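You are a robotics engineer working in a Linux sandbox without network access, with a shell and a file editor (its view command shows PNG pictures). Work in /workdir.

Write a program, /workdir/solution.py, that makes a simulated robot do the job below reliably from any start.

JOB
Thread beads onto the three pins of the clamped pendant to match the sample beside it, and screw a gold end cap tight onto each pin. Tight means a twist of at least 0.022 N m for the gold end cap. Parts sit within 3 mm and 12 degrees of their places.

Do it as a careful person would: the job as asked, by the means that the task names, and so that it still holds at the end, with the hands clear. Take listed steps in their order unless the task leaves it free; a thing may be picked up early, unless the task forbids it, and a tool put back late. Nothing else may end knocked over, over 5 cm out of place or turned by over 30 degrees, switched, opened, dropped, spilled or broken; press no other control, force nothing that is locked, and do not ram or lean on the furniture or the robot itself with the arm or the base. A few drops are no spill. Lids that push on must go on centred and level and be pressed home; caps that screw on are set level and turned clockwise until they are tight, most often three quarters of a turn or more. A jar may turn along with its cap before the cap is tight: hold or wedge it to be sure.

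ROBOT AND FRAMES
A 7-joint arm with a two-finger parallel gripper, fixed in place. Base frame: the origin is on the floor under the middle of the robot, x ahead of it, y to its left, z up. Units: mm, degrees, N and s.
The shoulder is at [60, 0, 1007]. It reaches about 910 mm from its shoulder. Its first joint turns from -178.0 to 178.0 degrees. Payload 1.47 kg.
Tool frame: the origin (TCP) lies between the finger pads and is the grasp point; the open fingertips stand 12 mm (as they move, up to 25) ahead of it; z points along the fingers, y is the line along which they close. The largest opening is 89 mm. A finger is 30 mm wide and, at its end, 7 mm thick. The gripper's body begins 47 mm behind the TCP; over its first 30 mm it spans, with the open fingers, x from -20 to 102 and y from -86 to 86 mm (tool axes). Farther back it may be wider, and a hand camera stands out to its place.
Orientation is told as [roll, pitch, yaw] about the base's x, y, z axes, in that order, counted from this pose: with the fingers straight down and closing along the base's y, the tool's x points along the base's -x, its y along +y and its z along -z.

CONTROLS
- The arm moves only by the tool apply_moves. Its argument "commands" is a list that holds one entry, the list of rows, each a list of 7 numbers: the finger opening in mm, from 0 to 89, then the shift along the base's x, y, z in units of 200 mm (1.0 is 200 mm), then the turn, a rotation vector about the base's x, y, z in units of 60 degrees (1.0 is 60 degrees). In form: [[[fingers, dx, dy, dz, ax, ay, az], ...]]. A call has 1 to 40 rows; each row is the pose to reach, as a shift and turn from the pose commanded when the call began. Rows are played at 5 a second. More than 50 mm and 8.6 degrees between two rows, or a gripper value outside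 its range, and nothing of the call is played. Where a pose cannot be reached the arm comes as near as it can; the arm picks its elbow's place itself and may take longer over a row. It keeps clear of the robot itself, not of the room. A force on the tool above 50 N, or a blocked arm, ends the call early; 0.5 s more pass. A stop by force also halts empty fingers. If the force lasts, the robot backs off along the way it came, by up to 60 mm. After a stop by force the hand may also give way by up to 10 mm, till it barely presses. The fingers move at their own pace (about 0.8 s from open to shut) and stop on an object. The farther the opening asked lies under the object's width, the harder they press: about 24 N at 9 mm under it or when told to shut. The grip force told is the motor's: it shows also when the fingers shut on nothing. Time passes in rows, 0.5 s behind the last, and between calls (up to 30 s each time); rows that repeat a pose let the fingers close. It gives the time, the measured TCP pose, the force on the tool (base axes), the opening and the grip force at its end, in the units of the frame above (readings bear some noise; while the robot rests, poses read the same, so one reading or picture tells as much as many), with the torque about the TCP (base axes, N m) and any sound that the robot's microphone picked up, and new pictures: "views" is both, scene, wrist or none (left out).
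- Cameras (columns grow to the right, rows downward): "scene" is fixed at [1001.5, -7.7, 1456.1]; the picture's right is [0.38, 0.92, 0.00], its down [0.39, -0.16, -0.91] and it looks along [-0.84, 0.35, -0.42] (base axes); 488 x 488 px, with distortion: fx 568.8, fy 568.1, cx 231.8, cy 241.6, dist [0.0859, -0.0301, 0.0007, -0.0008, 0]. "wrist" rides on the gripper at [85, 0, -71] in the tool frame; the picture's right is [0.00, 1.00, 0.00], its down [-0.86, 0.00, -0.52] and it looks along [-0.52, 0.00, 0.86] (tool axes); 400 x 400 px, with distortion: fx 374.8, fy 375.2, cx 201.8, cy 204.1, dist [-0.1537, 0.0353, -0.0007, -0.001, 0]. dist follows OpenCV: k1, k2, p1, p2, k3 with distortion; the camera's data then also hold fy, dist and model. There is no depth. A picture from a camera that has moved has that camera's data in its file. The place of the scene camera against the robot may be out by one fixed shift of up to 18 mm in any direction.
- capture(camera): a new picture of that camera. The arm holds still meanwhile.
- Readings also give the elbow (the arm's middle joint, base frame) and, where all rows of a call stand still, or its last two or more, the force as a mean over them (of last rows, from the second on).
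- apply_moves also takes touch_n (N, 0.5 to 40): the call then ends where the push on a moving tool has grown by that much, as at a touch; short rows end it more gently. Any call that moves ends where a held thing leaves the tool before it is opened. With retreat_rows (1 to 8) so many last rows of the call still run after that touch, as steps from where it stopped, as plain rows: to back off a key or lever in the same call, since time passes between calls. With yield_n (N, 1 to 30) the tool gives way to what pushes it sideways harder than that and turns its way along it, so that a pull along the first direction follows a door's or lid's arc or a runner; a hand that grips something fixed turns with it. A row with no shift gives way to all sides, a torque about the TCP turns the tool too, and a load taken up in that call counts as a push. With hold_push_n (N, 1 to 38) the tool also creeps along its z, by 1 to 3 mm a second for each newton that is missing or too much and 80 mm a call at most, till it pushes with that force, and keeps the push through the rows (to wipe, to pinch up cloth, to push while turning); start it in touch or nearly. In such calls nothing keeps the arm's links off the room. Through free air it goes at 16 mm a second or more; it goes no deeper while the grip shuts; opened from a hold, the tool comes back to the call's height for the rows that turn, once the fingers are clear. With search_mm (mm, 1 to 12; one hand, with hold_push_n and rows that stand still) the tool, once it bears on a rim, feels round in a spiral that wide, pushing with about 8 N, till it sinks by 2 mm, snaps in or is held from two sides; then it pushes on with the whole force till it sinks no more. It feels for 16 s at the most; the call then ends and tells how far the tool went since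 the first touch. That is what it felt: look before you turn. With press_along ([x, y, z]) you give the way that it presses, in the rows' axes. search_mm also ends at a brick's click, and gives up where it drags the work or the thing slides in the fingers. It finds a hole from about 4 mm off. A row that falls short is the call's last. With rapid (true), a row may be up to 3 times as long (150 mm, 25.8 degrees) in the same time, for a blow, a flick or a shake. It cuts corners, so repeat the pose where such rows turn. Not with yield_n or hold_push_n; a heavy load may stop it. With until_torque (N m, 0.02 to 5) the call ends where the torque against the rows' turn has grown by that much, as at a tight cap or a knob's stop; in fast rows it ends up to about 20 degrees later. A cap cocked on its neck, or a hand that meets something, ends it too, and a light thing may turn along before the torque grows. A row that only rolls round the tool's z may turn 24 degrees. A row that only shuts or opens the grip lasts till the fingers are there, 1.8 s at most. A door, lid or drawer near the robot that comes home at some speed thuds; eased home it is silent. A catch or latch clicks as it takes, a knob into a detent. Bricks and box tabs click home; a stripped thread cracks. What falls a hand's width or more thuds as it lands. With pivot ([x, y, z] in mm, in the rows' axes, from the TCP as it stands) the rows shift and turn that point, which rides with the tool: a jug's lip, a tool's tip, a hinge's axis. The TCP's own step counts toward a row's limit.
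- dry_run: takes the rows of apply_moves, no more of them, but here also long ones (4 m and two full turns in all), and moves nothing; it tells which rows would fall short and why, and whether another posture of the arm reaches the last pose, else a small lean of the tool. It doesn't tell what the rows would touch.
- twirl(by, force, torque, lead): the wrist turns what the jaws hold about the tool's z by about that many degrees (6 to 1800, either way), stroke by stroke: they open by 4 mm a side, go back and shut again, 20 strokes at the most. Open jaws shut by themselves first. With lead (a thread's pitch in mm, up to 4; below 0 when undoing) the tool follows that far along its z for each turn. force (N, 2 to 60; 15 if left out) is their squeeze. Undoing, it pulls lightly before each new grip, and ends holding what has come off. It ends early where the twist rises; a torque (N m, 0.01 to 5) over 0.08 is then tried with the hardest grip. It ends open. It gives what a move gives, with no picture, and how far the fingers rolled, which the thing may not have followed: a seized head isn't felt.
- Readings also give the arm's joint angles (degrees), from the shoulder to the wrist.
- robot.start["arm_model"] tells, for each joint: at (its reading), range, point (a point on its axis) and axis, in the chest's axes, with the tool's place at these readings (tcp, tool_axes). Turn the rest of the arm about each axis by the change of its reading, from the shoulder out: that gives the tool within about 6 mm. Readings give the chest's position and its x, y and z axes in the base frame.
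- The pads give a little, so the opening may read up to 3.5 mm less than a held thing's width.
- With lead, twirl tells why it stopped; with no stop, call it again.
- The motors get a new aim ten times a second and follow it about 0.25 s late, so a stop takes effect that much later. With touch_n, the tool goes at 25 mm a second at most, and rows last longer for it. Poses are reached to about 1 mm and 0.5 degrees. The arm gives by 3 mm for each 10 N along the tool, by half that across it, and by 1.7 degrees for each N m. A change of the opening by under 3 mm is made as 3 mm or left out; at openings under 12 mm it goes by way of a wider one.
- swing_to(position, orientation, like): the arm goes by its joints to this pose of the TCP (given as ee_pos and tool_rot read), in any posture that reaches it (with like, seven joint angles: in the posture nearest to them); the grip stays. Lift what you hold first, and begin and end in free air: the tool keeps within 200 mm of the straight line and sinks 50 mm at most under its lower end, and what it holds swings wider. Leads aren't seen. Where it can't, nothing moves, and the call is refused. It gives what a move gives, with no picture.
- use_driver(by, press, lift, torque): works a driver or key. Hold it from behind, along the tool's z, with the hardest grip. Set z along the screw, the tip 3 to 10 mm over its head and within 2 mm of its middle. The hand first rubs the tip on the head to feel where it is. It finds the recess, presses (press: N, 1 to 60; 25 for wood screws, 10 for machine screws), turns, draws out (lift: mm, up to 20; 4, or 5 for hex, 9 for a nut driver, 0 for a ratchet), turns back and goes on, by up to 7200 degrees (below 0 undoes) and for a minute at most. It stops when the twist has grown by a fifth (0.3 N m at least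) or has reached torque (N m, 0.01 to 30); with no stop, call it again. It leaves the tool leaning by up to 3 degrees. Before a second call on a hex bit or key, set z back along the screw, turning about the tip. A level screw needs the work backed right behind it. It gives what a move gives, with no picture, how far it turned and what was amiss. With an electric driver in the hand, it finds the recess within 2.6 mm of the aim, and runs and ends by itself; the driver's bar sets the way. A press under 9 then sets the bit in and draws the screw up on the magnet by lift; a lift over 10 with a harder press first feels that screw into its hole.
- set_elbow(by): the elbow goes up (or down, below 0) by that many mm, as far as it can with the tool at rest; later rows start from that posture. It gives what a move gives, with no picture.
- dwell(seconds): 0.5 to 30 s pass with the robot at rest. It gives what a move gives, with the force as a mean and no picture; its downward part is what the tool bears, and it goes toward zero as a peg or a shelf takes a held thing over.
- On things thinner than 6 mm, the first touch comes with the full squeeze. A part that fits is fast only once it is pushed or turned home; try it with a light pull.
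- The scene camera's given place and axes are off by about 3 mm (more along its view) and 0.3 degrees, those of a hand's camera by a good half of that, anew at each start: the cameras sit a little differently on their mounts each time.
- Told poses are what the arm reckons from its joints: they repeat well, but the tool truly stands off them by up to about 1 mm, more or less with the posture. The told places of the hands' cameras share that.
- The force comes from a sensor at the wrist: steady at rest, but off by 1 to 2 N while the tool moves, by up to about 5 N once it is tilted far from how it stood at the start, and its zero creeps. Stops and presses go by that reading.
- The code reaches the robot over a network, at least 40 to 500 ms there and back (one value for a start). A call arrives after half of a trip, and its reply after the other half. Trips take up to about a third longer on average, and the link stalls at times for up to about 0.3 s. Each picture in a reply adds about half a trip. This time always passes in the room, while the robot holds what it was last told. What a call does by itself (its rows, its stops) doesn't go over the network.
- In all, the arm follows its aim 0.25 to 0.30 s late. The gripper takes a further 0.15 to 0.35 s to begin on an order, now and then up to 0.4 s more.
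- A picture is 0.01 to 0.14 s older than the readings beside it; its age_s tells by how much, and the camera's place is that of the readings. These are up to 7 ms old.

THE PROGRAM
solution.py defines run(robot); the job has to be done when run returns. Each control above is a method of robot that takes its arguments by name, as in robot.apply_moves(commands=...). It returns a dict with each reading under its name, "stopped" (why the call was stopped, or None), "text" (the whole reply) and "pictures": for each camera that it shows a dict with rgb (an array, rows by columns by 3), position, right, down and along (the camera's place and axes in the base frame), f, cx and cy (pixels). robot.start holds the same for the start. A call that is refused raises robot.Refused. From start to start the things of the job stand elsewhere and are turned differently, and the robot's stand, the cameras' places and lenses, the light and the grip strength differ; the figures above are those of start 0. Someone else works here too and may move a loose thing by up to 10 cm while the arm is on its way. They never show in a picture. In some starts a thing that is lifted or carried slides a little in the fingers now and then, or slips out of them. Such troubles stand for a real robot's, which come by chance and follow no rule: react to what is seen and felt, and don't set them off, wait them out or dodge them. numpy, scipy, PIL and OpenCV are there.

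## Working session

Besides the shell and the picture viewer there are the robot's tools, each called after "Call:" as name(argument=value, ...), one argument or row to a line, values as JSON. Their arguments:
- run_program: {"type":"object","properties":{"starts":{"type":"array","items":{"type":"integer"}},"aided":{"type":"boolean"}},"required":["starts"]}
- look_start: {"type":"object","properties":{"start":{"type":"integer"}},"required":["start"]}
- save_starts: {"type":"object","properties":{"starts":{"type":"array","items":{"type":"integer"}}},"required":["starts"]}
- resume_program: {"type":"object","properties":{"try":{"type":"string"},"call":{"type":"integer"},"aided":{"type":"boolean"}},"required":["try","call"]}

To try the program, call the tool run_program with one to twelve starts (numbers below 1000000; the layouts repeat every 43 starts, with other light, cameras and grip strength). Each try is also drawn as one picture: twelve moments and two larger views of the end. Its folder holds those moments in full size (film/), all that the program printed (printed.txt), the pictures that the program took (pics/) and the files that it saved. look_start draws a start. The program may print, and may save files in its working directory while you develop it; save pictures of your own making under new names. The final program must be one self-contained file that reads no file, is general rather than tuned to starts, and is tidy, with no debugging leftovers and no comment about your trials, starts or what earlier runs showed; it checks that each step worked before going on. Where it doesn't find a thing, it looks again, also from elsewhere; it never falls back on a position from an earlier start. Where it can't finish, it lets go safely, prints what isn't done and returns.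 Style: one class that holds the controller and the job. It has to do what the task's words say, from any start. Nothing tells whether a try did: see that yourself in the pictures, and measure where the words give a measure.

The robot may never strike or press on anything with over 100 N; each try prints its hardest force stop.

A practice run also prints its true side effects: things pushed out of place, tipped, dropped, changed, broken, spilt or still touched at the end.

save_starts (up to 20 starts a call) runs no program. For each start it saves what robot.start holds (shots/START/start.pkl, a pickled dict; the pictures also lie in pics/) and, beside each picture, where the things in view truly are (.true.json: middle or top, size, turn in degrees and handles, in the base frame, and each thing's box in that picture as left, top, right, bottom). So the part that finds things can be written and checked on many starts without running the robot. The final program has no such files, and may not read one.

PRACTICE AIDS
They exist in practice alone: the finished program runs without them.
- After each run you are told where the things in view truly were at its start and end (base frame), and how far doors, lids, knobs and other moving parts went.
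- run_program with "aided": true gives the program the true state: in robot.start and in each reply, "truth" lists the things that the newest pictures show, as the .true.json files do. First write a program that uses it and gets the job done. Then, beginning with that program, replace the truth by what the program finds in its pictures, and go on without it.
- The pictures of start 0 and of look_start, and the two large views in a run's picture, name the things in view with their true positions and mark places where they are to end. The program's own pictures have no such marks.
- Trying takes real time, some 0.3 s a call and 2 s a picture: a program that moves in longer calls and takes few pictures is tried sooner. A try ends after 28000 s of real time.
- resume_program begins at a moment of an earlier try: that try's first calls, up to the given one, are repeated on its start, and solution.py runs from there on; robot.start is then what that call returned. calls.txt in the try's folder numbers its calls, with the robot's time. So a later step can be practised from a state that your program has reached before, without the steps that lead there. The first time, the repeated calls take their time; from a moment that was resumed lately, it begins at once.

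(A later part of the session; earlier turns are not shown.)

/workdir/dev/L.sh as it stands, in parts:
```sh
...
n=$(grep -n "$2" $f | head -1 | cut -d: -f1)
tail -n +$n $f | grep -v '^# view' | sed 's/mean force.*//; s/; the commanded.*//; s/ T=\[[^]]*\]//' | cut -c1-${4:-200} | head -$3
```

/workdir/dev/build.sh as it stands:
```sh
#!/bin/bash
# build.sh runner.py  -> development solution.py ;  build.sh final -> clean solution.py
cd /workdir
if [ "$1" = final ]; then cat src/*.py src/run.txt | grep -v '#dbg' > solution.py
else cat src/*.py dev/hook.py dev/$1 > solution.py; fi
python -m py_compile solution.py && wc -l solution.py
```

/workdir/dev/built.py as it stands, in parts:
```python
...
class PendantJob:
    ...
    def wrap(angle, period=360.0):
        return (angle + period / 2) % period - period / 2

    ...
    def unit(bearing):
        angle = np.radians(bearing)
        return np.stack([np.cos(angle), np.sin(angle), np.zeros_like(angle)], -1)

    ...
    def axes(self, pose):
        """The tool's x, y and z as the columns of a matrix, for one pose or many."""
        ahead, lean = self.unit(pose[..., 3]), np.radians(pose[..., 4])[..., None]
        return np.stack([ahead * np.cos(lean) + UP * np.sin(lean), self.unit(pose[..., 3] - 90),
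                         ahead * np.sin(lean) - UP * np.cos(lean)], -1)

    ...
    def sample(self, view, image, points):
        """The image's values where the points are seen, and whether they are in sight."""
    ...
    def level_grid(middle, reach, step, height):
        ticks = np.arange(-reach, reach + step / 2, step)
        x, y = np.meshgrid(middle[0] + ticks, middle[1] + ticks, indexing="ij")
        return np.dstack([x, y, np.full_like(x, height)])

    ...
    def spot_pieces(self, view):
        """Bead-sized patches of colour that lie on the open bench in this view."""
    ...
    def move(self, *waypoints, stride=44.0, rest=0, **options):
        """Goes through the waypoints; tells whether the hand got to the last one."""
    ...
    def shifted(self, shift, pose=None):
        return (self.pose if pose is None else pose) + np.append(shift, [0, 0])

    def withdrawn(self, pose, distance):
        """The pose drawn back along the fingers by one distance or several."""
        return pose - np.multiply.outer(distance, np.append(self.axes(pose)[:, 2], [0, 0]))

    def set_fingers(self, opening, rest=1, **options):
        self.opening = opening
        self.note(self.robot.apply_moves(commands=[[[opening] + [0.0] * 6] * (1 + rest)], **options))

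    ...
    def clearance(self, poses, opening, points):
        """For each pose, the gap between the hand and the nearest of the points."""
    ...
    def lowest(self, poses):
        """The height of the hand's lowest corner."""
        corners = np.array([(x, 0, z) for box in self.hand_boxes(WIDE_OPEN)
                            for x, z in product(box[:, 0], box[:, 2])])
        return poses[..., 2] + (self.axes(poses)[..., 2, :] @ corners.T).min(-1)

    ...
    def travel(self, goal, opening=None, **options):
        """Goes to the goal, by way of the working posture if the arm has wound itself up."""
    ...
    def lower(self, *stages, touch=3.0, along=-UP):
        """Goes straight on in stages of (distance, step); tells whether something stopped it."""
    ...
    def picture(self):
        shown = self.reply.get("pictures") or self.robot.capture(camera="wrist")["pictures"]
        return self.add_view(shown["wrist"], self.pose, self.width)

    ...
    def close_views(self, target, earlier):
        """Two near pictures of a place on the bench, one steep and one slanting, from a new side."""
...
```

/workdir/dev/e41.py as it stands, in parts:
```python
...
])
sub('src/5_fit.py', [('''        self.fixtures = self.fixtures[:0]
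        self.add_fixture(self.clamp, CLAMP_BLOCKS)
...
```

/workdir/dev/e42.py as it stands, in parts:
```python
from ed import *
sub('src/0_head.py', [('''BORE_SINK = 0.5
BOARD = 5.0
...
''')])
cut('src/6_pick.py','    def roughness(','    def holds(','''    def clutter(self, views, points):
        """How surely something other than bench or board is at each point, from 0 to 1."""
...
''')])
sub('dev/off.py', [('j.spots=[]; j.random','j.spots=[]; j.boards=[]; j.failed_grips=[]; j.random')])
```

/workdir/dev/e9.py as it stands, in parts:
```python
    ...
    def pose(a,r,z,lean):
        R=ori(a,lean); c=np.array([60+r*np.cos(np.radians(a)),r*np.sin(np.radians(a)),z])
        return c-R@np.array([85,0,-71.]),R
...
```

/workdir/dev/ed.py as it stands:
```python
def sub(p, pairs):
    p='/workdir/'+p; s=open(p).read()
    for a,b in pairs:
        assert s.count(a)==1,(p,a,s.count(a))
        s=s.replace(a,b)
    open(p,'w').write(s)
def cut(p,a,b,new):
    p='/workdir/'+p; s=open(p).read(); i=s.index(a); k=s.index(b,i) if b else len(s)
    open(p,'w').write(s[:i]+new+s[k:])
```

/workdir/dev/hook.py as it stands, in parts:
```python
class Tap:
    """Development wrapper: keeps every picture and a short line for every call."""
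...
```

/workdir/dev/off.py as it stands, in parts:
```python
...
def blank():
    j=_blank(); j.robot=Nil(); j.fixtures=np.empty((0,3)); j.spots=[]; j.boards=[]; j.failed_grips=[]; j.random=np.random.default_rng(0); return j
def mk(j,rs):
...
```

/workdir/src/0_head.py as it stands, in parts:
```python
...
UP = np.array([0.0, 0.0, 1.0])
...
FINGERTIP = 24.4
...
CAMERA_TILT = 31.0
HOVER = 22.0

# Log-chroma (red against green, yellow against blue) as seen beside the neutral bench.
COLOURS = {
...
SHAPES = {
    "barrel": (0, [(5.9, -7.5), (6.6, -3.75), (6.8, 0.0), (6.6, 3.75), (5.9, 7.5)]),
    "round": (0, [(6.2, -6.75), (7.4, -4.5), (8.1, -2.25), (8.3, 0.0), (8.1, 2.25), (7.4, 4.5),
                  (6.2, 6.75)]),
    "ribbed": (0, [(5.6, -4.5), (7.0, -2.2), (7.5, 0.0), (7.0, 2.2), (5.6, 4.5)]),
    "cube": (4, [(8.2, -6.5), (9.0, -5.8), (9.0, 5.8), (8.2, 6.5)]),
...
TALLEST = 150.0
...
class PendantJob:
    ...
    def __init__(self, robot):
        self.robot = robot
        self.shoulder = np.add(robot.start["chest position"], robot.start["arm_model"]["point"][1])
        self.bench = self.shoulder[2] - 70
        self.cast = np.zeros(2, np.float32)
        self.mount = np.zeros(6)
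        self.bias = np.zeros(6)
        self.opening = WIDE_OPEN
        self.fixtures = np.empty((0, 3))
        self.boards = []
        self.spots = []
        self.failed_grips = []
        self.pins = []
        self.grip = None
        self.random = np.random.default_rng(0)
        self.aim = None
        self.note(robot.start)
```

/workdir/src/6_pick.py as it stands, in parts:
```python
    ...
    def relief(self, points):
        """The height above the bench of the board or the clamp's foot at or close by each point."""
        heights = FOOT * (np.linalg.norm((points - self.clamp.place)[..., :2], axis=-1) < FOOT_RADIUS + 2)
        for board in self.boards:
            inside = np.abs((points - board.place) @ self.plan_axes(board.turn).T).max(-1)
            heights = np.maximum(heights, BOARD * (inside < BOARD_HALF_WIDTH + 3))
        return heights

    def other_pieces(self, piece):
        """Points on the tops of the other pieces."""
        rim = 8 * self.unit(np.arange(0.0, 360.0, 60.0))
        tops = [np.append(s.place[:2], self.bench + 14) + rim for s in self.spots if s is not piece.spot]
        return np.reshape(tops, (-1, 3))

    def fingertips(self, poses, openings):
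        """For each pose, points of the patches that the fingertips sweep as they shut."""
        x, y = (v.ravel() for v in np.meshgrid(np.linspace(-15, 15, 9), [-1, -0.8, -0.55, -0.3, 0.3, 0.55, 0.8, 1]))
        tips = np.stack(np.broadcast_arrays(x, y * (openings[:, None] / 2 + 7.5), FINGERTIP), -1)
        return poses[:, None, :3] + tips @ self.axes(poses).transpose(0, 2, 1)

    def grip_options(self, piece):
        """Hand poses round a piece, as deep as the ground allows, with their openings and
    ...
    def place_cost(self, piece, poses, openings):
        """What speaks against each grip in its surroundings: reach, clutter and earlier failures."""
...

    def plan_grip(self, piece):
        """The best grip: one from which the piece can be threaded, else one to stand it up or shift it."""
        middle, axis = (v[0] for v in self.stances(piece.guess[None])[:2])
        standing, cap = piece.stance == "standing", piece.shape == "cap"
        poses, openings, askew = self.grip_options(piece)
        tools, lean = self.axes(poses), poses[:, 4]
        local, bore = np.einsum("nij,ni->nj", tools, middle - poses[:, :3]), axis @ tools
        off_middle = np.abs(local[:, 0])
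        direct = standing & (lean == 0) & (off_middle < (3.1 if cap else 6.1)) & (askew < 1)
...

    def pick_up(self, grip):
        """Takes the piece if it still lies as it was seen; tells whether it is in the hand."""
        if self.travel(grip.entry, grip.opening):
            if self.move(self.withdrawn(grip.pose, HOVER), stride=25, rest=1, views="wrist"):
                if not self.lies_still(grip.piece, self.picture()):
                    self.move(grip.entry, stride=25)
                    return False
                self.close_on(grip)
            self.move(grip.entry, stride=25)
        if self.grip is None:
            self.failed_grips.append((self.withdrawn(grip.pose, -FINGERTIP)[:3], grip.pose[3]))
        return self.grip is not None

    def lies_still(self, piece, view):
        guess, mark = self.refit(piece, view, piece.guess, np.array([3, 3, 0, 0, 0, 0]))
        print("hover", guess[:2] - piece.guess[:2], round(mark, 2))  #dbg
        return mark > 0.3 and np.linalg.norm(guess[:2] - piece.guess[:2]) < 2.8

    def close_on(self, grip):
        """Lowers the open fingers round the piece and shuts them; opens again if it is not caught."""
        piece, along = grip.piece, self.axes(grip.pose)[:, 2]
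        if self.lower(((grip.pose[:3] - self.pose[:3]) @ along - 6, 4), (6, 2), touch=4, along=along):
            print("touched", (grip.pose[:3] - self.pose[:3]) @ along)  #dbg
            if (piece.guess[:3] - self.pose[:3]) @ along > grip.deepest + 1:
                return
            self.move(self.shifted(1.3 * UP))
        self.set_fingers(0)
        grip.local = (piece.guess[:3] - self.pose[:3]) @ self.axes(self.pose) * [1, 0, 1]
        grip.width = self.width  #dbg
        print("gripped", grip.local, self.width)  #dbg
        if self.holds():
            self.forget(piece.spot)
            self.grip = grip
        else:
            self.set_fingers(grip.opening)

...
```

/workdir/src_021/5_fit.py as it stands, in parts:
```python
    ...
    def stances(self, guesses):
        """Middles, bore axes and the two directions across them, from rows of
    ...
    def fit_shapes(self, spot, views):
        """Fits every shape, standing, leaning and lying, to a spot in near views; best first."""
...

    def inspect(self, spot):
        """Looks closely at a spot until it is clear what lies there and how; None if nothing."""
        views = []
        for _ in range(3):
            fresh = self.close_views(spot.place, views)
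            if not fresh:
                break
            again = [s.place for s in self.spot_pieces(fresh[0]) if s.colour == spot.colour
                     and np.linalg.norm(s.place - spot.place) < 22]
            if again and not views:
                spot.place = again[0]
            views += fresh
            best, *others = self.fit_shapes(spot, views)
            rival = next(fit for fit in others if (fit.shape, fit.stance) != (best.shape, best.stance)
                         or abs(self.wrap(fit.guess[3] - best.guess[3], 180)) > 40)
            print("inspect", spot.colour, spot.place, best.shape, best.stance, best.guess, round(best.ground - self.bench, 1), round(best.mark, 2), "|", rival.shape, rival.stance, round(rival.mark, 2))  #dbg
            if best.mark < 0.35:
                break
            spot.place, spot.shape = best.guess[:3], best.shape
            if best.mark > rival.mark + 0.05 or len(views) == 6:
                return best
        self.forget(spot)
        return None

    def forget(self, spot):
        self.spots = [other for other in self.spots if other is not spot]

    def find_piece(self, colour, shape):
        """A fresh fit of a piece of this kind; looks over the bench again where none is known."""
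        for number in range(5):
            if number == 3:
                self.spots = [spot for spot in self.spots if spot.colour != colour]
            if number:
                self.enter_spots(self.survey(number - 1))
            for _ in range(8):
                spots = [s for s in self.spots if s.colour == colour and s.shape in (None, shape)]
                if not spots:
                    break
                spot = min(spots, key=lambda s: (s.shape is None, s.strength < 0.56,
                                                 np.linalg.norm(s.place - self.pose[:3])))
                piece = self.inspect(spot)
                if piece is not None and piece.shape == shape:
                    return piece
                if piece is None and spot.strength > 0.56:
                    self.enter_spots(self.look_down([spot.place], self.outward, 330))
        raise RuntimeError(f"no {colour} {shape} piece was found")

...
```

View /workdir/view/m.png

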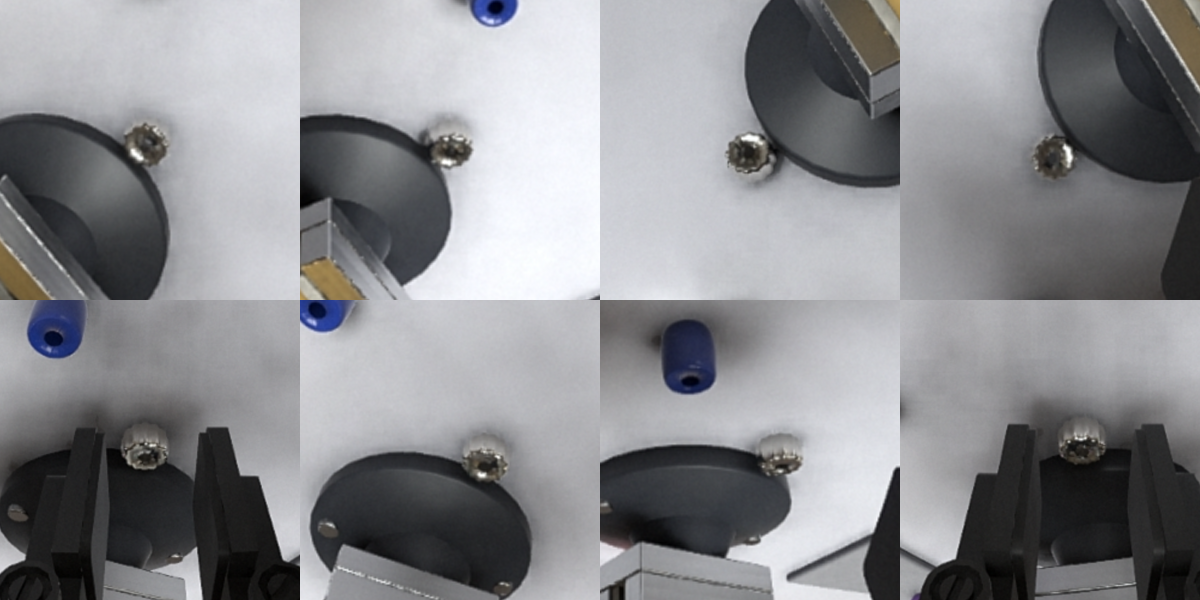

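```bash
cd /workdir/dev; cat ed.py; cat t27.py; cat > e50.py <<'E'
from ed import *
cut('src/5_fit.py','    def inspect(self, spot):','    def forget(self, spot):','''    def glares(self, view, spot):
        """Whether a pale piece is lost in a reflection of the lamp."""
        rgb, _ = self.sample(view, view.rgb, self.level_grid(spot.place, 14, 1, spot.place[2]))
        return spot.colour == "pale" and np.mean(rgb.max(2) > 250) > 0.2

    def inspect(self, spot):
        """Looks closely at a spot until it is clear what lies there and how; None if nothing."""
        taken, views, best = [], [], None
        for _ in range(4):
            fresh = self.close_views(spot.place, taken)
            taken += fresh
            fresh = [view for view in fresh if not self.glares(view, spot)]
            again = [s.place for view in fresh for s in self.spot_pieces(view)
                     if s.colour == spot.colour and np.linalg.norm(s.place - spot.place) < 22]
            if again and best is None:
                spot.place = np.median(again + [again[0], spot.place], axis=0)
            views += fresh
            if len(views) < 2 or not fresh:
                continue
            best, *others = self.fit_shapes(spot, views)
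            rival = next(fit for fit in others if (fit.shape, fit.stance) != (best.shape, best.stance)
                         or abs(self.wrap(fit.guess[3] - best.guess[3], 180)) > 40)
            print("inspect", spot.colour, spot.place, best.shape, best.stance, best.guess, round(best.ground - self.bench, 1), round(best.mark, 2), "|", rival.shape, rival.stance, round(rival.mark, 2))  #dbg
            if best.mark < 0.35:
                views, best = [], None
                if not again or len(taken) > 2:
                    break
                continue
            spot.place, spot.shape = best.guess[:3], best.shape
            if best.mark > rival.mark + 0.05 or len(views) > 4:
                break
        if best is None:
            self.forget(spot)
            self.blanks.append(spot.place)
        return best

''')
sub('src/5_fit.py',[('''                spot = min(spots, key=lambda s: (s.shape is None, s.strength < 0.56,
                                                 np.linalg.norm(s.place - self.pose[:3])))
''','''                spot = min(spots, key=lambda s: (s.shape is None, self.blanks_at(s), s.strength < 0.56,
                                                 np.linalg.norm(s.place - self.pose[:3])))
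'''),
('''                if piece is None and spot.strength > 0.56:
''','''                if piece is None and spot.strength > 0.56 and self.blanks_at(spot) < 3:
'''),
('''    def find_piece(self, colour, shape):''','''    def blanks_at(self, spot):
        """How often a close look at this place has shown nothing."""
        return sum(np.linalg.norm(place[:2] - spot.place[:2]) < 13 for place in self.blanks)

    def find_piece(self, colour, shape):''')])
sub('src/0_head.py',[('''        self.failed_grips = []
''','''        self.blanks = []
        self.failed_grips = []
''')])
cut('src/6_pick.py','    def plan_grip(self, piece):','    def pick_up(self, grip):','''    def rated_grips(self, piece):
        """All grips on a piece, cheapest first: those from which it can be threaded, then those
        that stand it up or shift it, and last those too shallow for more than a sweep aside."""
        middle, axis = (v[0] for v in self.stances(piece.guess[None])[:2])
        standing, cap = piece.stance == "standing", piece.shape == "cap"
        poses, openings, askew = self.grip_options(piece)
        tools, lean = self.axes(poses), poses[:, 4]
        local, bore = np.einsum("nij,ni->nj", tools, middle - poses[:, :3]), axis @ tools
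        off_middle = np.abs(local[:, 0])
        direct = standing & (lean == 0) & (off_middle < (3.1 if cap else 6.1)) & (askew < 1)
        cost = np.where(direct, 2 * off_middle, 100 + np.abs(lean) / 2 + off_middle + 3 * askew)

        # Leaning the hand stands the piece up, unless it would tip back or fall too far.
        upright = self.wrap(np.degrees(np.arctan2(bore[:, 0], -bore[:, 2])) - 15, 360 if cap else 180) + 15
        set_lean = np.clip(upright, -25, 50)
        set_poses = poses * [0, 0, 0, 1, 0] + np.outer(set_lean, [0, 0, 0, 0, 1])
        fall = (np.sum(self.axes(set_poses)[:, 2] * local, 1) - self.lowest(set_poses)
                - (middle[2] - piece.ground if standing else 8.5))
        awkward = 8 * np.maximum(np.abs(upright - set_lean) - 20, 0) + 25 * np.maximum(fall, 0)
        shift_only = ~np.bool_(standing) & ((np.abs(bore[:, 1]) > 0.2) | (awkward > 220))
        set_lean = np.where(shift_only, np.maximum(lean, -25), set_lean)
        cost += np.where(shift_only, 220, awkward)

        # Flat sides can be held by their upper half, round ones only past their middle.
        deepest = FINGERTIP + np.where((askew < 20) & (SHAPES[piece.shape][0] > 0), 0.5, -2.0)
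        sweep = local[:, 2] > deepest + 0.8
        deepest[sweep] = FINGERTIP + 1.0
        cost[sweep] = 450 + off_middle[sweep]
        cost += 60 * np.maximum(local[:, 2] - deepest, 0) + 40 * np.maximum(off_middle - 11, 0)
        cost += self.place_cost(piece, poses, openings)
        for k in np.argsort(cost):
            self.dbg = (round(upright[k]), "shift" * int(shift_only[k]), round(self.under[k], 2))  #dbg
            yield SimpleNamespace(piece=piece, pose=poses[k], opening=openings[k], local=local[k],
                                  direct=direct[k] and not sweep[k], sweep=sweep[k], cost=cost[k],
                                  set_lean=set_lean[k], deepest=max(deepest[k], local[k, 2]))

    def sweep_room(self, grip, side, near):
        """The least gap round the hand as it sweeps to its left (1) or right (-1)."""
        way = np.append(side * self.unit(grip.pose[3] + 90), [0, 0])
        poses = grip.pose + np.outer(np.linspace(8, SWEEP, 5), way)
        tips = self.fingertips(poses, np.full(len(poses), grip.opening))
        blocked = np.any(self.bench + self.relief(tips) > tips[..., 2])
        return -1.0 if blocked else self.clearance(poses, grip.opening, near).min()

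    def plan_grip(self, piece):
        """The cheapest grip for which there is room, with the way in to it."""
        others = self.other_pieces(piece)
        near = self.fixtures[np.linalg.norm(self.fixtures[:, :2] - piece.guess[:2], axis=1) < 220]
        best, least = None, 1500.0
        for grip in self.rated_grips(piece):
            if grip.cost > least:
                break
            room = self.clearance(self.withdrawn(grip.pose, np.arange(0, 130, 12)), grip.opening, near).min()
            if grip.sweep and room > 0:
                sides = {side: self.sweep_room(grip, side, np.vstack([near, others])) for side in (-1, 1)}
                grip.sweep = max(sides, key=sides.get)
                room = min(room, sides[grip.sweep])
            cost = (grip.cost + 20 * max(8 - room, 0)
                    + 25 * max(6 - self.clearance(grip.pose[None], grip.opening, others)[0], 0))
            if room > 0 and cost < least:
                best, least = grip, cost
                dbg = (*self.dbg, "room", round(room, 1))  #dbg
        if best is None:
            raise RuntimeError(f"the {piece.spot.colour} {piece.shape} piece cannot be gripped")
        print("grip", best.pose, best.local, best.direct, "sweep" * bool(best.sweep), round(least), *dbg)  #dbg
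        self.least = least  #dbg
        for best.entry in self.withdrawn(best.pose, np.arange(HOVER, 130, 15)):
            above = best.entry + np.outer(np.arange(0, TALLEST, 12), [0, 0, 1, 0, 0])
            if not best.pose[4] or self.clearance(above, best.opening, near).min() > 8:
                break
        return best

    def holds(self):
        return self.opening < 6 < self.width

''')
cut('src/6_pick.py','    def pick_up(self, grip):','    def lies_still(','''    def pick_up(self, grip):
        """Takes the piece if it still lies as it was seen; tells whether it is in the hand."""
        if self.travel(grip.entry, grip.opening):
            if self.move(self.withdrawn(grip.pose, HOVER), stride=25, rest=1, views="wrist"):
                if not self.lies_still(grip.piece, self.picture()):
                    self.move(grip.entry, stride=25)
                    return False
                if self.reach_round(grip):
                    self.sweep_aside(grip) if grip.sweep else self.close_on(grip)
            self.move(grip.entry, stride=25)
        if self.grip is None:
            self.failed_grips.append((self.withdrawn(grip.pose, -FINGERTIP)[:3], grip.pose[3]))
        return self.grip is not None

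''')
cut('src/6_pick.py','    def close_on(self, grip):','        self.set_fingers(0)','''    def reach_round(self, grip):
        """Lowers the open fingers round the piece; tells whether they got deep enough."""
        along = self.axes(grip.pose)[:, 2]
        if self.lower(((grip.pose[:3] - self.pose[:3]) @ along - 6, 4), (6, 2), touch=4, along=along):
            print("touched", (grip.pose[:3] - self.pose[:3]) @ along)  #dbg
            if (grip.piece.guess[:3] - self.pose[:3]) @ along > grip.deepest + 1:
                return False
            self.move(self.shifted(1.3 * UP))
        return True

    def sweep_aside(self, grip):
        """Slides the piece out of a tight place with the inside of one finger."""
        start = self.pose
        self.lower((SWEEP, 3), touch=6, along=grip.sweep * self.unit(start[3] + 90))
        shift = self.pose[:3] - start[:3]
        print("swept", shift, self.reply["stopped"])  #dbg
        grip.piece.spot.place = grip.piece.spot.place + 0.9 * shift
        grip.entry = self.shifted(shift, grip.entry)

    def close_on(self, grip):
        """Shuts the fingers on the piece; opens them again if it is not caught."""
        piece = grip.piece
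''')
sub('src/6_pick.py',[('''                    self.sweep_aside(grip) if grip.sweep else self.close_on(grip)
''','''                    (self.sweep_aside if grip.sweep else self.close_on)(grip)
''')])
sub('src/0_head.py',[('HOVER = 22.0\n','HOVER = 22.0\nSWEEP = 45.0\n')])
sub('dev/off.py',[('j.failed_grips=[];','j.failed_grips=[]; j.blanks=[];')])
E
python e50.py; sed -n '/def close_on/,/def free_place/p' ../src/6_pick.py
```

```text
def sub(p, pairs):
    p='/workdir/'+p; s=open(p).read()
    for a,b in pairs:
        assert s.count(a)==1,(p,a,s.count(a))
        s=s.replace(a,b)
    open(p,'w').write(s)
def cut(p,a,b,new):
    p='/workdir/'+p; s=open(p).read(); i=s.index(a); k=s.index(b,i) if b else len(s)
    open(p,'w').write(s[:i]+new+s[k:])
from off import *
for run in sys.argv[1:]:
    j=setup2(run); print(run)
    with quiet(): j.boards=j.find_boards(j.overview)
    m=re.findall(r'# placed \[(.*?)\] (\S+)',j.log)[-1]; j.model.place=nums(m[0]); j.model.turn=float(m[1]); j.fixtures=j.fixtures[:0]; j.add_fixture(j.clamp,CLAMP_BLOCKS); j.add_fixture(j.model,SAMPLE_BLOCKS)
    L=[l for l in j.log.split('\n') if l.startswith('# ')]; done=[]
    for k,l in enumerate(L):
        if l.startswith('# grip '):
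            m=re.match(r'# inspect (\w+) \[(.*?)\] (\w+) (\w+) \[(.*?)\] (\S+)',L[k-1]); ks=[int(x.split()[2]) for x in L[k-3:k-1]]
            g=nums(m[5])
            if any(np.linalg.norm(g[:2]-d)<3 for d in done): continue
            done.append(g[:2])
            V=mk(j,[j.rs[i] for i in ks]); j.pose=V[-1].pose
            p=SimpleNamespace(shape=m[3],stance=m[4],guess=g,ground=j.bench+float(m[6]),views=V,spot=SimpleNamespace(colour=m[1]))
            t=time.time(); out=io.StringIO()
            try:
                with contextlib.redirect_stdout(out): gr=j.plan_grip(p)
            except RuntimeError as e: print(m[1],m[3],m[4],g[:2],e); continue
            if 'True' in l and gr.direct and j.least<60 and os.environ.get('ALL') is None: continue
            print(' ',m[1],m[3],m[4],g[:2],'old',l[l.index(']')-14:l.index('room')].strip(),'\n      new',out.getvalue().strip()[5:],round(time.time()-t,1))
    def close_on(self, grip):
        """Shuts the fingers on the piece; opens them again if it is not caught."""
        piece = grip.piece
        self.set_fingers(0)
        grip.local = (piece.guess[:3] - self.pose[:3]) @ self.axes(self.pose) * [1, 0, 1]
        grip.width = self.width  #dbg
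        print("gripped", grip.local, self.width)  #dbg
        if self.holds():
            self.forget(piece.spot)
            self.grip = grip
        else:
            self.set_fingers(grip.opening)

    def free_place(self, grip):
```

```bash
cd /workdir/dev; python t27.py 024_start25 024_start21 024_start2 2>&1 | cut -c1-170; cat > r3.py <<'E'


class Dropper(PendantJob):
    """Development only: lets each piece fall once near the clamp, to practise the recovery."""
    def bring(s, *a):
        s.to_drop = True
        return super().bring(*a)
    def sits_true(s, grip, view):
        if not s.to_drop: return super().sits_true(grip, view)
        s.to_drop = False
        r = s.dice
        off = r.uniform(25, 75) * s.unit(s.outward + r.choice([0, 180, 180]) + r.uniform(-50, 50))
        s.move(np.array([*(s.clamp.place + off)[:2], *s.pose[2:]]))
        s.set_fingers(30)
        print('DROPPED', grip.piece.spot.colour, grip.piece.shape, s.pose, off)
        return False


def run(robot):
    import builtins
    j = Dropper(Tap(robot))
    j.dice = np.random.default_rng(int(abs(robot.start['ee_pos'][0]) * 10))
    j.robot.job = j; j.robot.most = 1300; j.robot.longest = 3200
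    try: j.run()
    except KeyboardInterrupt: builtins.print('WATCHDOG')
    finally: builtins.print([l.strip() for l in open('calls.log') if l.startswith(('# Done', '# Not', '# Pin'))], j.reply['clock'])
E
```

```text
024_start25
  teal cube lying [124.36 301.75] old 64.4   -5.  ] [-6.33 -0.   25.33] False 85  255 
      new [128.04 309.43 971.51  64.4   -5.  ] [-6.33 -0.   25.32] False  255 85  0.0 room 60.2 0.1
  pale ribbed standing [275.4  235.39] old 105.    -10.  ] [-10.5    0.    25.51] False -10  378 
      new [ 271.58  221.12  967.53 -105.    -10.  ] [-10.5   -0.    25.52] False sweep 544 -10  0.0 room 4.5 0.4
  pale ribbed standing [265.52 244.74] old 210.   -10.  ] [-10.5   -0.    25.74] False -10  350 
      new [252.7  237.34 967.53 210.   -10.  ] [-10.5    0.    25.74] False sweep 515 -10  0.0 room 8.0 0.4
  pale ribbed leaning [267.84 242.82] old 107.26  -20.  ] [-3.13 -0.   24.92] False 20  330 
      new [ 262.83  226.7   968.59 -107.26  -15.  ] [-10.7  -0.   25.3] False sweep 471 25  0.0 room 9.7 0.1
  pale ribbed standing [270.79 240.72] old 105.    -20.  ] [-2.26  0.   26.96] False -20  469 
      new [263.56 236.55 969.66 210.   -20.  ] [ 0.57  0.   25.96] False sweep 526 -20  0.0 room 9.1 0.4
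  pale ribbed standing [273.28 238.88] old 105.    -20.  ] [ 9.01  0.   27.2 ] False -20  655 
      new [264.69 233.92 969.26 210.   -20.  ] [-0.84 -0.   26.69] False sweep 575 -20  0.0 room 9.6 0.4
024_start21
  pink barrel standing [355.94 425.27] old -45.   -15.  ] [-0.68  0.   21.87] False -15  110 
      new [360.41 420.8  973.45 -45.   -15.  ] [-0.67 -0.   21.88] False  110 -15  0.0 room 10.0 0.5
  teal cube lying [278.55 421.28] old 110.66  40.  ] [-6.2   0.   24.78] False -50  299 
      new [282.5  410.82 969.53 110.66  40.  ] [-6.19 -0.   24.78] False  299 -50  0.5 room 16.3 0.1
  pink barrel standing [271.9  527.49] old 135.   -30.  ] [ 7.   -0.   21.52] False -30  205 
      new [268.58 530.81 970.13 135.   -30.  ] [ 6.98 -0.   21.48] False  205 -30  0.0 room 4.4 0.4
  pale round standing [218.8 710. ] old 90.    15.  ] [-0.97  0.   22.21] False 15  109 
      new [218.8  705.18 967.95  90.    15.  ] [-0.98  0.   22.25] False  109 15  0.0 room 78.0 0.3
  pale cube standing [301.42 551.66] old 127.39 -20.  ] [ 4.1  -0.   22.51] False -20  324 
      new [299.08 554.72 969.26 127.39 -20.  ] [ 4.1   0.   22.49] False  323 -20  0.0 room 2.4 0.8
  gold cap lying [491.76 377.24] old 44.2  -10.  ] [-10.76  -0.    23.86] False 80  285 
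      new [499.1  384.38 967.53  44.2  -10.  ] [-6.32  0.   23.1 ] False  285 80  0.2 room 36.6 0.1
024_start2
  pink round lying [206.89 391.2 ] old 137.09 -30.  ] [ 9.19  0.   22.43] False 60 shift 429 
      new [204.51 393.41 971.71 137.09 -30.  ] [ 9.2  -0.   22.43] False  429 60 shift 0.0 room 3.9 0.1
```

```bash
cd /workdir; dev/build.sh r3.py
```

```text
1589 solution.py
```

Call:
run_program(
  starts=[1,4,7,9],
  aided=true,
)

```text
start 1: the program ran to its end; ended at 489 s after 168 calls; force stops 0; side effects: bead on the floor; picture: runs/025_start1/film.png
truly, at the start (base frame, mm): pink barrel bead middle [238.0, 352.0, 947.0], turned -52.0 degrees; teal cube bead middle [154.0, 464.0, 951.0], turned 168.0 degrees; white round bead middle [493.0, 380.0, 947.0], turned 150.0 degrees; silver ribbed bead middle [155.0, 533.0, 949.0], turned 0.0 degrees; purple hexagonal bead middle [484.0, 220.0, 951.0], turned -74.0 degrees; pink round bead middle [312.0, 446.0, 947.0], turned -2.0 degrees; blue barrel bead middle [412.0, 235.0, 952.0], turned -25.0 degrees; white cube bead middle [210.0, 589.0, 951.0], turned -33.0 degrees; pink barrel bead middle [249.0, 499.0, 952.0], turned 0.0 degrees; teal cube bead middle [320.0, 261.0, 946.0], turned -39.0 degrees; white round bead middle [155.0, 583.0, 952.0], turned 48.0 degrees; gold end cap middle [202.0, 516.0, 952.0], turned -20.0 degrees; gold end cap middle [509.0, 142.0, 947.0], turned 141.0 degrees; gold end cap middle [458.0, 247.0, 952.0], turned 72.0 degrees; teal barrel bead middle [232.0, 452.0, 952.0], turned 0.0 degrees; flocked bead board middle [202.0, 516.0, 942.0], turned -20.0 degrees
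truly, at the end (base frame, mm): teal cube bead middle [365.0, 359.0, 1031.0], turned -178.0 degrees; white round bead middle [295.0, 328.0, 947.0], turned 72.0 degrees; silver ribbed bead middle [155.0, 533.0, 949.0], turned 0.0 degrees; purple hexagonal bead middle [484.0, 220.0, 951.0], turned -74.0 degrees; pink round bead middle [312.0, 446.0, 947.0], turned -2.0 degrees; blue barrel bead middle [412.0, 235.0, 952.0], turned -25.0 degrees; white cube bead middle [210.0, 589.0, 951.0], turned -33.0 degrees; pink barrel bead middle [365.0, 360.0, 1017.0], turned -23.0 degrees; teal cube bead middle [549.0, 313.0, 947.0], turned 56.0 degrees; white round bead middle [365.0, 360.0, 1045.0], turned -24.0 degrees; gold end cap middle [202.0, 516.0, 952.0], turned -20.0 degrees; gold end cap middle [509.0, 142.0, 947.0], turned 141.0 degrees; gold end cap middle [458.0, 247.0, 952.0], turned 72.0 degrees; teal barrel bead middle [232.0, 452.0, 952.0], turned 0.0 degrees; flocked bead board middle [202.0, 516.0, 942.0], turned -20.0 degrees; tan leather gift tag middle [325.0, 629.0, 941.0], turned -45.0 degrees
truly, parts that move: bench scale tare button slides from 0 (shut) to 2 (open) mm: -0 at the start, -0 to -0 on the way, -0 at the end
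['# Not finished: no pink barrel piece was found.', '# Pin 1: 3 beads on, cap not tight.', '# Pin 2: 0 beads on, cap not tight.', '# Pin 3: 0 beads on, cap not tight.'] 488.4

start 4: the program ran to its end; ended at 941 s after 354 calls; force stops 0; side effects: none; picture: runs/025_start4/film.png
truly, at the start (base frame, mm): pink barrel bead middle [601.0, -136.0, 952.0], turned -62.0 degrees; teal cube bead middle [455.0, 118.0, 946.0], turned -80.0 degrees; white round bead middle [676.0, -164.0, 952.0], turned 56.0 degrees; silver ribbed bead middle [582.0, 120.0, 949.0], turned 120.0 degrees; purple hexagonal bead middle [461.0, -289.0, 946.0], turned 25.0 degrees; pink round bead middle [679.0, -52.0, 947.0], turned -49.0 degrees; blue barrel bead middle [471.0, -156.0, 947.0], turned -105.0 degrees; white cube bead middle [607.0, 85.0, 951.0], turned -70.0 degrees; pink barrel bead middle [580.0, 39.0, 952.0], turned -44.0 degrees; teal cube bead middle [552.0, -143.0, 951.0], turned -62.0 degrees; white round bead middle [630.0, 221.0, 947.0], turned 101.0 degrees; gold end cap middle [545.0, 78.0, 952.0], turned -22.0 degrees; gold end cap middle [654.0, -383.0, 947.0], turned 5.0 degrees; gold end cap middle [592.0, -173.0, 952.0], turned 135.0 degrees; sample pendant stand middle [583.0, -386.0, 1014.0], turned -88.0 degrees; pink cube bead middle [565.0, -242.0, 951.0], turned -62.0 degrees
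truly, at the end (base frame, mm): pink barrel bead middle [562.0, -35.0, 1017.0], turned -157.0 degrees; teal cube bead middle [563.0, -103.0, 1031.0], turned -136.0 degrees; silver ribbed bead middle [582.0, 120.0, 949.0], turned 120.0 degrees; purple hexagonal bead middle [461.0, -289.0, 946.0], turned 25.0 degrees; pink round bead middle [654.0, 3.0, 947.0], turned -49.0 degrees; blue barrel bead middle [471.0, -156.0, 947.0], turned -105.0 degrees; white cube bead middle [607.0, 85.0, 951.0], turned -70.0 degrees; pink barrel bead middle [562.0, -104.0, 1017.0], turned 0.0 degrees; teal cube bead middle [562.0, -36.0, 1031.0], turned 133.0 degrees; white round bead middle [561.0, -104.0, 1045.0], turned -44.0 degrees; gold end cap middle [545.0, 78.0, 952.0], turned -22.0 degrees; gold end cap middle [654.0, -383.0, 947.0], turned 5.0 degrees; gold end cap middle [592.0, -173.0, 952.0], turned 135.0 degrees; glass cleaner spray middle [875.0, 455.0, 1075.0], turned -90.0 degrees; pliers middle [752.0, 399.0, 948.0], turned -90.0 degrees; sponge middle [750.0, 245.0, 956.0]
truly, parts that move: bench scale tare button slides from 0 (shut) to 2 (open) mm: -0 at the start, -0 to -0 on the way, -0 at the end
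['# Not finished: no pale round piece was found.', '# Pin 1: 3 beads on, cap not tight.', '# Pin 2: 0 beads on, cap not tight.', '# Pin 3: 2 beads on, cap not tight.'] 941.1

start 7: the program ran to its end; ended at 443 s after 166 calls; force stops 0; side effects: bead on the floor; bead on the floor; picture: runs/025_start7/film.png
truly, at the start (base frame, mm): pink barrel bead middle [284.0, 337.0, 947.0], turned -116.0 degrees; teal cube bead middle [145.0, 510.0, 951.0], turned -19.0 degrees; white round bead middle [453.0, 429.0, 947.0], turned 106.0 degrees; silver ribbed bead middle [26.0, 599.0, 944.0], turned -50.0 degrees; purple hexagonal bead middle [447.0, 270.0, 951.0], turned -25.0 degrees; pink round bead middle [282.0, 541.0, 947.0], turned -159.0 degrees; blue barrel bead middle [375.0, 252.0, 952.0], turned -16.0 degrees; white cube bead middle [256.0, 612.0, 946.0], turned 26.0 degrees; pink barrel bead middle [215.0, 518.0, 952.0], turned -19.0 degrees; teal cube bead middle [248.0, 360.0, 946.0], turned 159.0 degrees; white round bead middle [221.0, 661.0, 947.0], turned 179.0 degrees; gold end cap middle [176.0, 549.0, 952.0], turned -39.0 degrees; gold end cap middle [561.0, 346.0, 947.0], turned 42.0 degrees; gold end cap middle [411.0, 306.0, 952.0], turned -45.0 degrees; teal barrel bead middle [183.0, 479.0, 952.0], turned -19.0 degrees; purple round bead middle [411.0, 376.0, 952.0], turned -25.0 degrees
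truly, at the end (base frame, mm): teal cube bead middle [329.0, 396.0, 1031.0], turned -90.0 degrees; white round bead middle [285.0, 357.0, 947.0], turned 22.0 degrees; silver ribbed bead middle [26.0, 599.0, 944.0], turned -50.0 degrees; purple hexagonal bead middle [447.0, 270.0, 951.0], turned -25.0 degrees; pink round bead middle [282.0, 541.0, 947.0], turned -159.0 degrees; blue barrel bead middle [375.0, 252.0, 952.0], turned -16.0 degrees; white cube bead middle [256.0, 612.0, 946.0], turned 26.0 degrees; pink barrel bead middle [329.0, 395.0, 1017.0], turned 147.0 degrees; white round bead middle [330.0, 395.0, 1045.0], turned 178.0 degrees; gold end cap middle [176.0, 549.0, 952.0], turned -39.0 degrees; gold end cap middle [561.0, 346.0, 947.0], turned 42.0 degrees; gold end cap middle [411.0, 306.0, 952.0], turned -45.0 degrees; sample pendant stand middle [554.0, 214.0, 1014.0], turned -25.0 degrees; pink cube bead middle [411.0, 235.0, 951.0], turned -25.0 degrees; flocked bead board middle [411.0, 306.0, 942.0], turned -45.0 degrees; purple round bead middle [411.0, 376.0, 952.0], turned -25.0 degrees
truly, parts that move: bench scale tare button slides from 0 (shut) to 2 (open) mm: -0 at the start, -0 to -0 on the way, -0 at the end
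['# Not finished: no pink barrel piece was found.', '# Pin 1: 3 beads on, cap not tight.', '# Pin 2: 0 beads on, cap not tight.', '# Pin 3: 0 beads on, cap not tight.'] 442.8

start 9: the program ran to its end; ended at 1263 s after 489 calls; force stops 0; side effects: bead on the floor; bead on the floor; picture: runs/025_start9/film.png
truly, at the start (base frame, mm): pink barrel bead middle [370.0, 343.0, 947.0], turned -20.0 degrees; teal cube bead middle [247.0, 416.0, 951.0], turned -135.0 degrees; white round bead middle [521.0, 434.0, 947.0], turned -41.0 degrees; silver ribbed bead middle [224.0, 490.0, 949.0], turned -74.0 degrees; purple hexagonal bead middle [561.0, 221.0, 951.0], turned -114.0 degrees; pink round bead middle [382.0, 455.0, 952.0], turned 91.0 degrees; blue barrel bead middle [482.0, 235.0, 952.0], turned -25.0 degrees; white cube bead middle [426.0, 437.0, 946.0], turned 67.0 degrees; pink barrel bead middle [321.0, 432.0, 952.0], turned -29.0 degrees; teal cube bead middle [351.0, 295.0, 946.0], turned 66.0 degrees; white round bead middle [299.0, 621.0, 947.0], turned -86.0 degrees; gold end cap middle [268.0, 493.0, 952.0], turned 110.0 degrees; gold end cap middle [646.0, 333.0, 947.0], turned 146.0 degrees; gold end cap middle [517.0, 270.0, 952.0], turned -45.0 degrees; pink cube bead middle [518.0, 200.0, 951.0], turned -25.0 degrees; teal barrel bead middle [284.0, 399.0, 952.0], turned -29.0 degrees
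truly, at the end (base frame, mm): pink barrel bead middle [387.0, 408.0, 1017.0], turned -118.0 degrees; teal cube bead middle [436.0, 360.0, 1031.0], turned 180.0 degrees; blue barrel bead middle [482.0, 235.0, 952.0], turned -25.0 degrees; white cube bead middle [426.0, 437.0, 946.0], turned 67.0 degrees; teal cube bead middle [387.0, 408.0, 1031.0], turned -180.0 degrees; white round bead middle [388.0, 408.0, 1045.0], turned -112.0 degrees; gold end cap middle [336.0, 475.0, 952.0], turned 86.0 degrees; gold end cap middle [646.0, 333.0, 947.0], turned 146.0 degrees; gold end cap middle [517.0, 270.0, 952.0], turned -45.0 degrees; flocked bead board middle [288.0, 470.0, 942.0], turned -49.0 degrees; sponge middle [321.0, 739.0, 956.0]; teal barrel bead middle [284.0, 399.0, 952.0], turned -29.0 degrees; tan leather gift tag middle [396.0, 629.0, 941.0], turned -45.0 degrees; pliers middle [214.0, 850.0, 948.0], turned -45.0 degrees; pink leather gift tag middle [432.0, 666.0, 941.0], turned -45.0 degrees; ink pad middle [510.0, 600.0, 948.0], turned -45.0 degrees
truly, parts that move: bench scale tare button slides from 0 (shut) to 2 (open) mm: -0 at the start, -0 to -0 on the way, -0 at the end
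['# Not finished: no pink round piece was found.', '# Pin 1: 3 beads on, cap not tight.', '# Pin 2: 2 beads on, cap not tight.', '# Pin 3: 3 beads on, cap not tight.'] 1262.8
```

```bash
cd /workdir; grep -l 'left the tool' runs/0*/calls.log; for r in 020_start40 024_start25; do grep -B9 -A2 'left the tool' runs/$r/calls.log | grep -v '^# view' | sed 's/mean force.*//; s/; the commanded.*//; s/ T=\[[^]]*\]//' | cut -c1-200; echo; done; grep -h '^# in hand' runs/02[014]_*/calls.log | awk '{print $4, ($5<0?-$5:$5), $9}' | sort -k2 -n | tail -12;  grep -h '^# gripped' -B4 runs/02[014]_*/calls.log | grep -c gripped
```

```text
runs/020_start0/calls.log
runs/020_start40/calls.log
runs/024_start17/calls.log
runs/024_start25/calls.log
runs/025_start7/calls.log
34 apply 13  t=101.4 p=[495.5, 148.3, 988.0] r=[-0.2, 0.0, -165.0] F=[0.5, -0.1, 0.5] w=22.3/0.0 j=[10, -3, 8, 116, 1, 66, 3] e=1302  
35 apply 2  t=102.4 p=[495.4, 148.4, 988.3] r=[-0.2, 0.1, -164.9] F=[0.4, -0.1, 0.3] w=22.3/0.0 j=[10, -3, 8, 116, 1, 66, 3] e=1302  
#T pink barrel bead [489.0, 148.0, 947.0] local [-6.4 -1.1 41.3] yaw 66.0 tilt 0
# hover [-0.26 -0.17] 0.84
36 apply 10 {'touch_n': 4} t=105.0 p=[495.6, 148.4, 966.7] r=[-0.2, 0.1, -164.9] F=[0.2, -0.1, 0.2] w=22.3/0.1 j=[10, -2, 8, 119, 0, 63, 3] e=1301  
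37 apply 2  t=106.4 p=[495.8, 147.9, 966.7] r=[0.0, 0.1, -165.0] F=[0.3, -0.2, 0.3] w=13.6/23.8 j=[11, -2, 8, 119, 0, 63, 4] e=1301  
# gripped [-6.61 -0.   19.38] 13.6
38 apply 1  t=107.2 p=[494.3, 147.8, 988.4] r=[0.0, 0.1, -165.0] F=[-0.5, -0.8, 0.5] w=13.6/23.9 j=[10, -3, 8, 117, 0, 66, 4] e=1302  
39 apply 18  t=111.7 p=[372.7, 46.0, 1129.5] r=[0.3, 0.1, 96.6] F=[0.1, -0.6, -0.1] w=0.0/17.4 j=[-5, -30, 9, 118, 5, 92, 86] e=1287 stopped in row 18: the held thing left the tool
# travel short [ 372.7   46.  1129.5  -83.4    0.1] [ 363.92   38.47 1102.48  -90.21    0.  ] stopped in row 18: the held thing left the tool
40 capture 

150 apply 6  t=372.7 p=[128.8, 416.6, 993.8] r=[0.1, 0.0, -45.0] F=[0.0, 0.2, 0.6] w=23.6/0.0 j=[87, -10, -6, 123, -1, 67, -53] e=1305  
151 apply 2  t=373.7 p=[128.5, 416.7, 994.0] r=[0.1, 0.0, -45.0] F=[0.0, 0.2, 0.6] w=23.6/0.1 j=[87, -10, -6, 123, -1, 67, -53] e=1305  
#T silver ribbed bead [129.0, 416.0, 949.0] local [-0.8 -0.2 45. ] yaw -22.0 tilt 0
# hover [-0.79 -0.34] 0.48
152 apply 9 {'touch_n': 4} t=376.2 p=[128.3, 416.6, 972.1] r=[0.1, 0.0, -45.0] F=[0.0, 0.2, 0.1] w=23.6/0.1 j=[87, -9, -6, 126, -1, 63, -53] e=1305  
153 apply 2  t=377.6 p=[128.3, 416.6, 972.1] r=[0.1, 0.0, -45.0] F=[0.2, 0.1, 0.3] w=13.6/26.5 j=[87, -9, -6, 126, -1, 63, -53] e=1305  
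# gripped [-0.06 -0.   21.99] 13.6
154 apply 1  t=378.4 p=[127.7, 415.6, 994.1] r=[0.1, -0.1, -45.0] F=[0.0, -0.1, 0.1] w=13.6/25.9 j=[87, -10, -6, 123, -1, 67, -53] e=1305  
155 apply 11  t=381.1 p=[270.6, 243.3, 1123.7] r=[-0.1, 0.1, -45.0] F=[-0.2, 0.1, 0.3] w=0.0/20.7 j=[78, -31, -20, 118, -10, 92, -75] e=1283 stopped in row 11: the held thing left the tool
#T silver ribbed bead [277.0, 236.0, 946.0] local [-10.   -0.3 177.7] yaw -23.0 tilt 0
# travel short [ 270.6  243.3 1123.7  135.     0.1] [ 270.84  243.28 1123.59  134.98    0.  ] stopped in row 11: the held thing left the tool
# lost [ 270.6  243.3 1123.7  135.     0.1]
--
# inspect pale [269.09 241.79 949.1 ] ribbed standing [269.56 242.19 944.48   0.     0.     0.  ] -0.1 0.65 | ribbed leaning 0.5
# grip [259.65 239.54 970.    15.    40.  ] [-8.54  0.   26.15] False 40  505 room 5.6 0.0
226 apply 17  t=569.2 p=[251.2, 213.2, 1133.6] r=[0.4, 22.1, 159.0] F=[-0.6, 0.2, 0.3] w=24.0/0.1 j=[19, -48, 27, 128, 0, 86, 62] e=1238   stops so far: 1, the hardest at 50 N
227 apply 10  t=571.9 p=[237.3, 233.7, 998.1] r=[0.1, 40.2, -165.0] F=[-0.6, 0.2, -0.2] w=24.0/0.1 j=[43, -69, 30, 169, -1, 47, 47] e=1154   stops so far: 1, the hardest at 50 N
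228 apply 2  t=572.9 p=[245.8, 235.9, 986.5] r=[0.1, 40.1, -164.9] F=[-0.6, 0.3, 0.2] w=24.0/0.0 j=[41, -67, 30, 170, -1, 43, 47] e=1165   stops so far: 1, the hardest at 50 N
#T silver ribbed bead [271.0, 243.0, 944.0] local [-7.4 -0.4 49.4] yaw -17.0 tilt 0
# hover [0.47 0.08] 0.67
229 apply 9 {'touch_n': 4} t=575.4 p=[259.8, 239.6, 970.2] r=[0.1, 40.1, -164.9] F=[-0.4, 0.1, 0.0] w=24.0/0.0 j=[39, -62, 31, 172, -2, 37, 47] e=1183   stops so far: 1, the hardest at 50 N
230 apply 2  t=577.2 p=[257.7, 240.1, 974.2] r=[0.1, 40.1, -164.9] F=[-1.4, -0.5, 0.7] w=0.0/20.7 j=[39, -63, 31, 171, -2, 38, 47] e=1181 stopped in row 2: the held thing left the tool
# gripped [-9.97  0.   30.47] 0.0
231 apply 2  t=578.6 p=[257.7, 240.1, 974.1] r=[0.1, 40.1, -164.9] F=[-0.1, 0.4, 0.1] w=24.0/0.2 j=[39, -63, 31, 171, -2, 38, 47] e=1181  
--
# grip [247.11 247.6  969.26 165.71 -20.  ] [-8.93  0.   26.95] False 70  538 room 3.7 0.0
282 apply 17  t=736.9 p=[266.1, 195.4, 1133.5] r=[-0.2, -19.6, 170.1] F=[-0.4, 0.5, 1.1] w=24.4/0.0 j=[22, -25, 7, 112, 16, 107, 40] e=1295   stops so far: 1, the hardest at 50 N
283 apply 14  t=740.4 p=[248.7, 224.6, 1133.1] r=[-0.2, -19.8, -95.5] F=[-0.8, -0.4, 0.5] w=24.4/0.1 j=[41, -20, 13, 108, -6, 109, -33] e=1300   stops so far: 1, the hardest at 50 N
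284 apply 15  t=744.0 p=[235.1, 251.0, 1004.4] r=[-0.1, -20.0, -14.4] F=[-0.7, 0.2, 0.9] w=24.4/0.0 j=[63, -38, 5, 146, -18, 69, -93] e=1270   stops so far: 1, the hardest at 50 N
285 apply 2  t=745.0 p=[240.1, 249.1, 990.0] r=[0.0, -19.9, -14.5] F=[-0.6, 0.4, 0.3] w=24.4/0.0 j=[62, -38, 5, 148, -18, 67, -93] e=1271   stops so far: 1, the hardest at 50 N
#T silver ribbed bead [264.0, 243.0, 947.0] local [-8.6  0.1 48.8] yaw -103.0 tilt 90
# hover [-0.17 -0.28] 0.44
286 apply 9 {'touch_n': 4} t=747.5 p=[247.2, 247.7, 969.2] r=[0.0, -19.9, -14.5] F=[-0.6, 0.3, 0.6] w=24.4/0.1 j=[62, -36, 4, 151, -20, 63, -92] e=1274   stops so far: 1, the hardest at 50 N
287 apply 2  t=749.8 p=[246.9, 248.6, 973.2] r=[0.4, -20.2, -14.5] F=[-0.8, 0.8, 1.1] w=0.0/20.4 j=[62, -36, 4, 151, -20, 63, -92] e=1274 stopped in row 2: the held thing left the tool
# gripped [-7.9  -0.   30.83] 0.0
288 apply 2  t=751.6 p=[246.9, 248.6, 973.1] r=[0.4, -20.2, -14.5] F=[-0.5, 0.6, 0.4] w=24.0/0.0 j=[62, -36, 4, 151, -20, 63, -92] e=1274  

round 2.5 0.0
round 2.6 0.0
cube 3.3 -0.4
cube 4 0.0
round 6.6 0.0
cube 7.3 0.0
round 7.5 0.0
cube 7.6 0.0
round 7.8 0.0
round 8 0.0
cube 9.1 0.0
barrel 10 0.0
295
```

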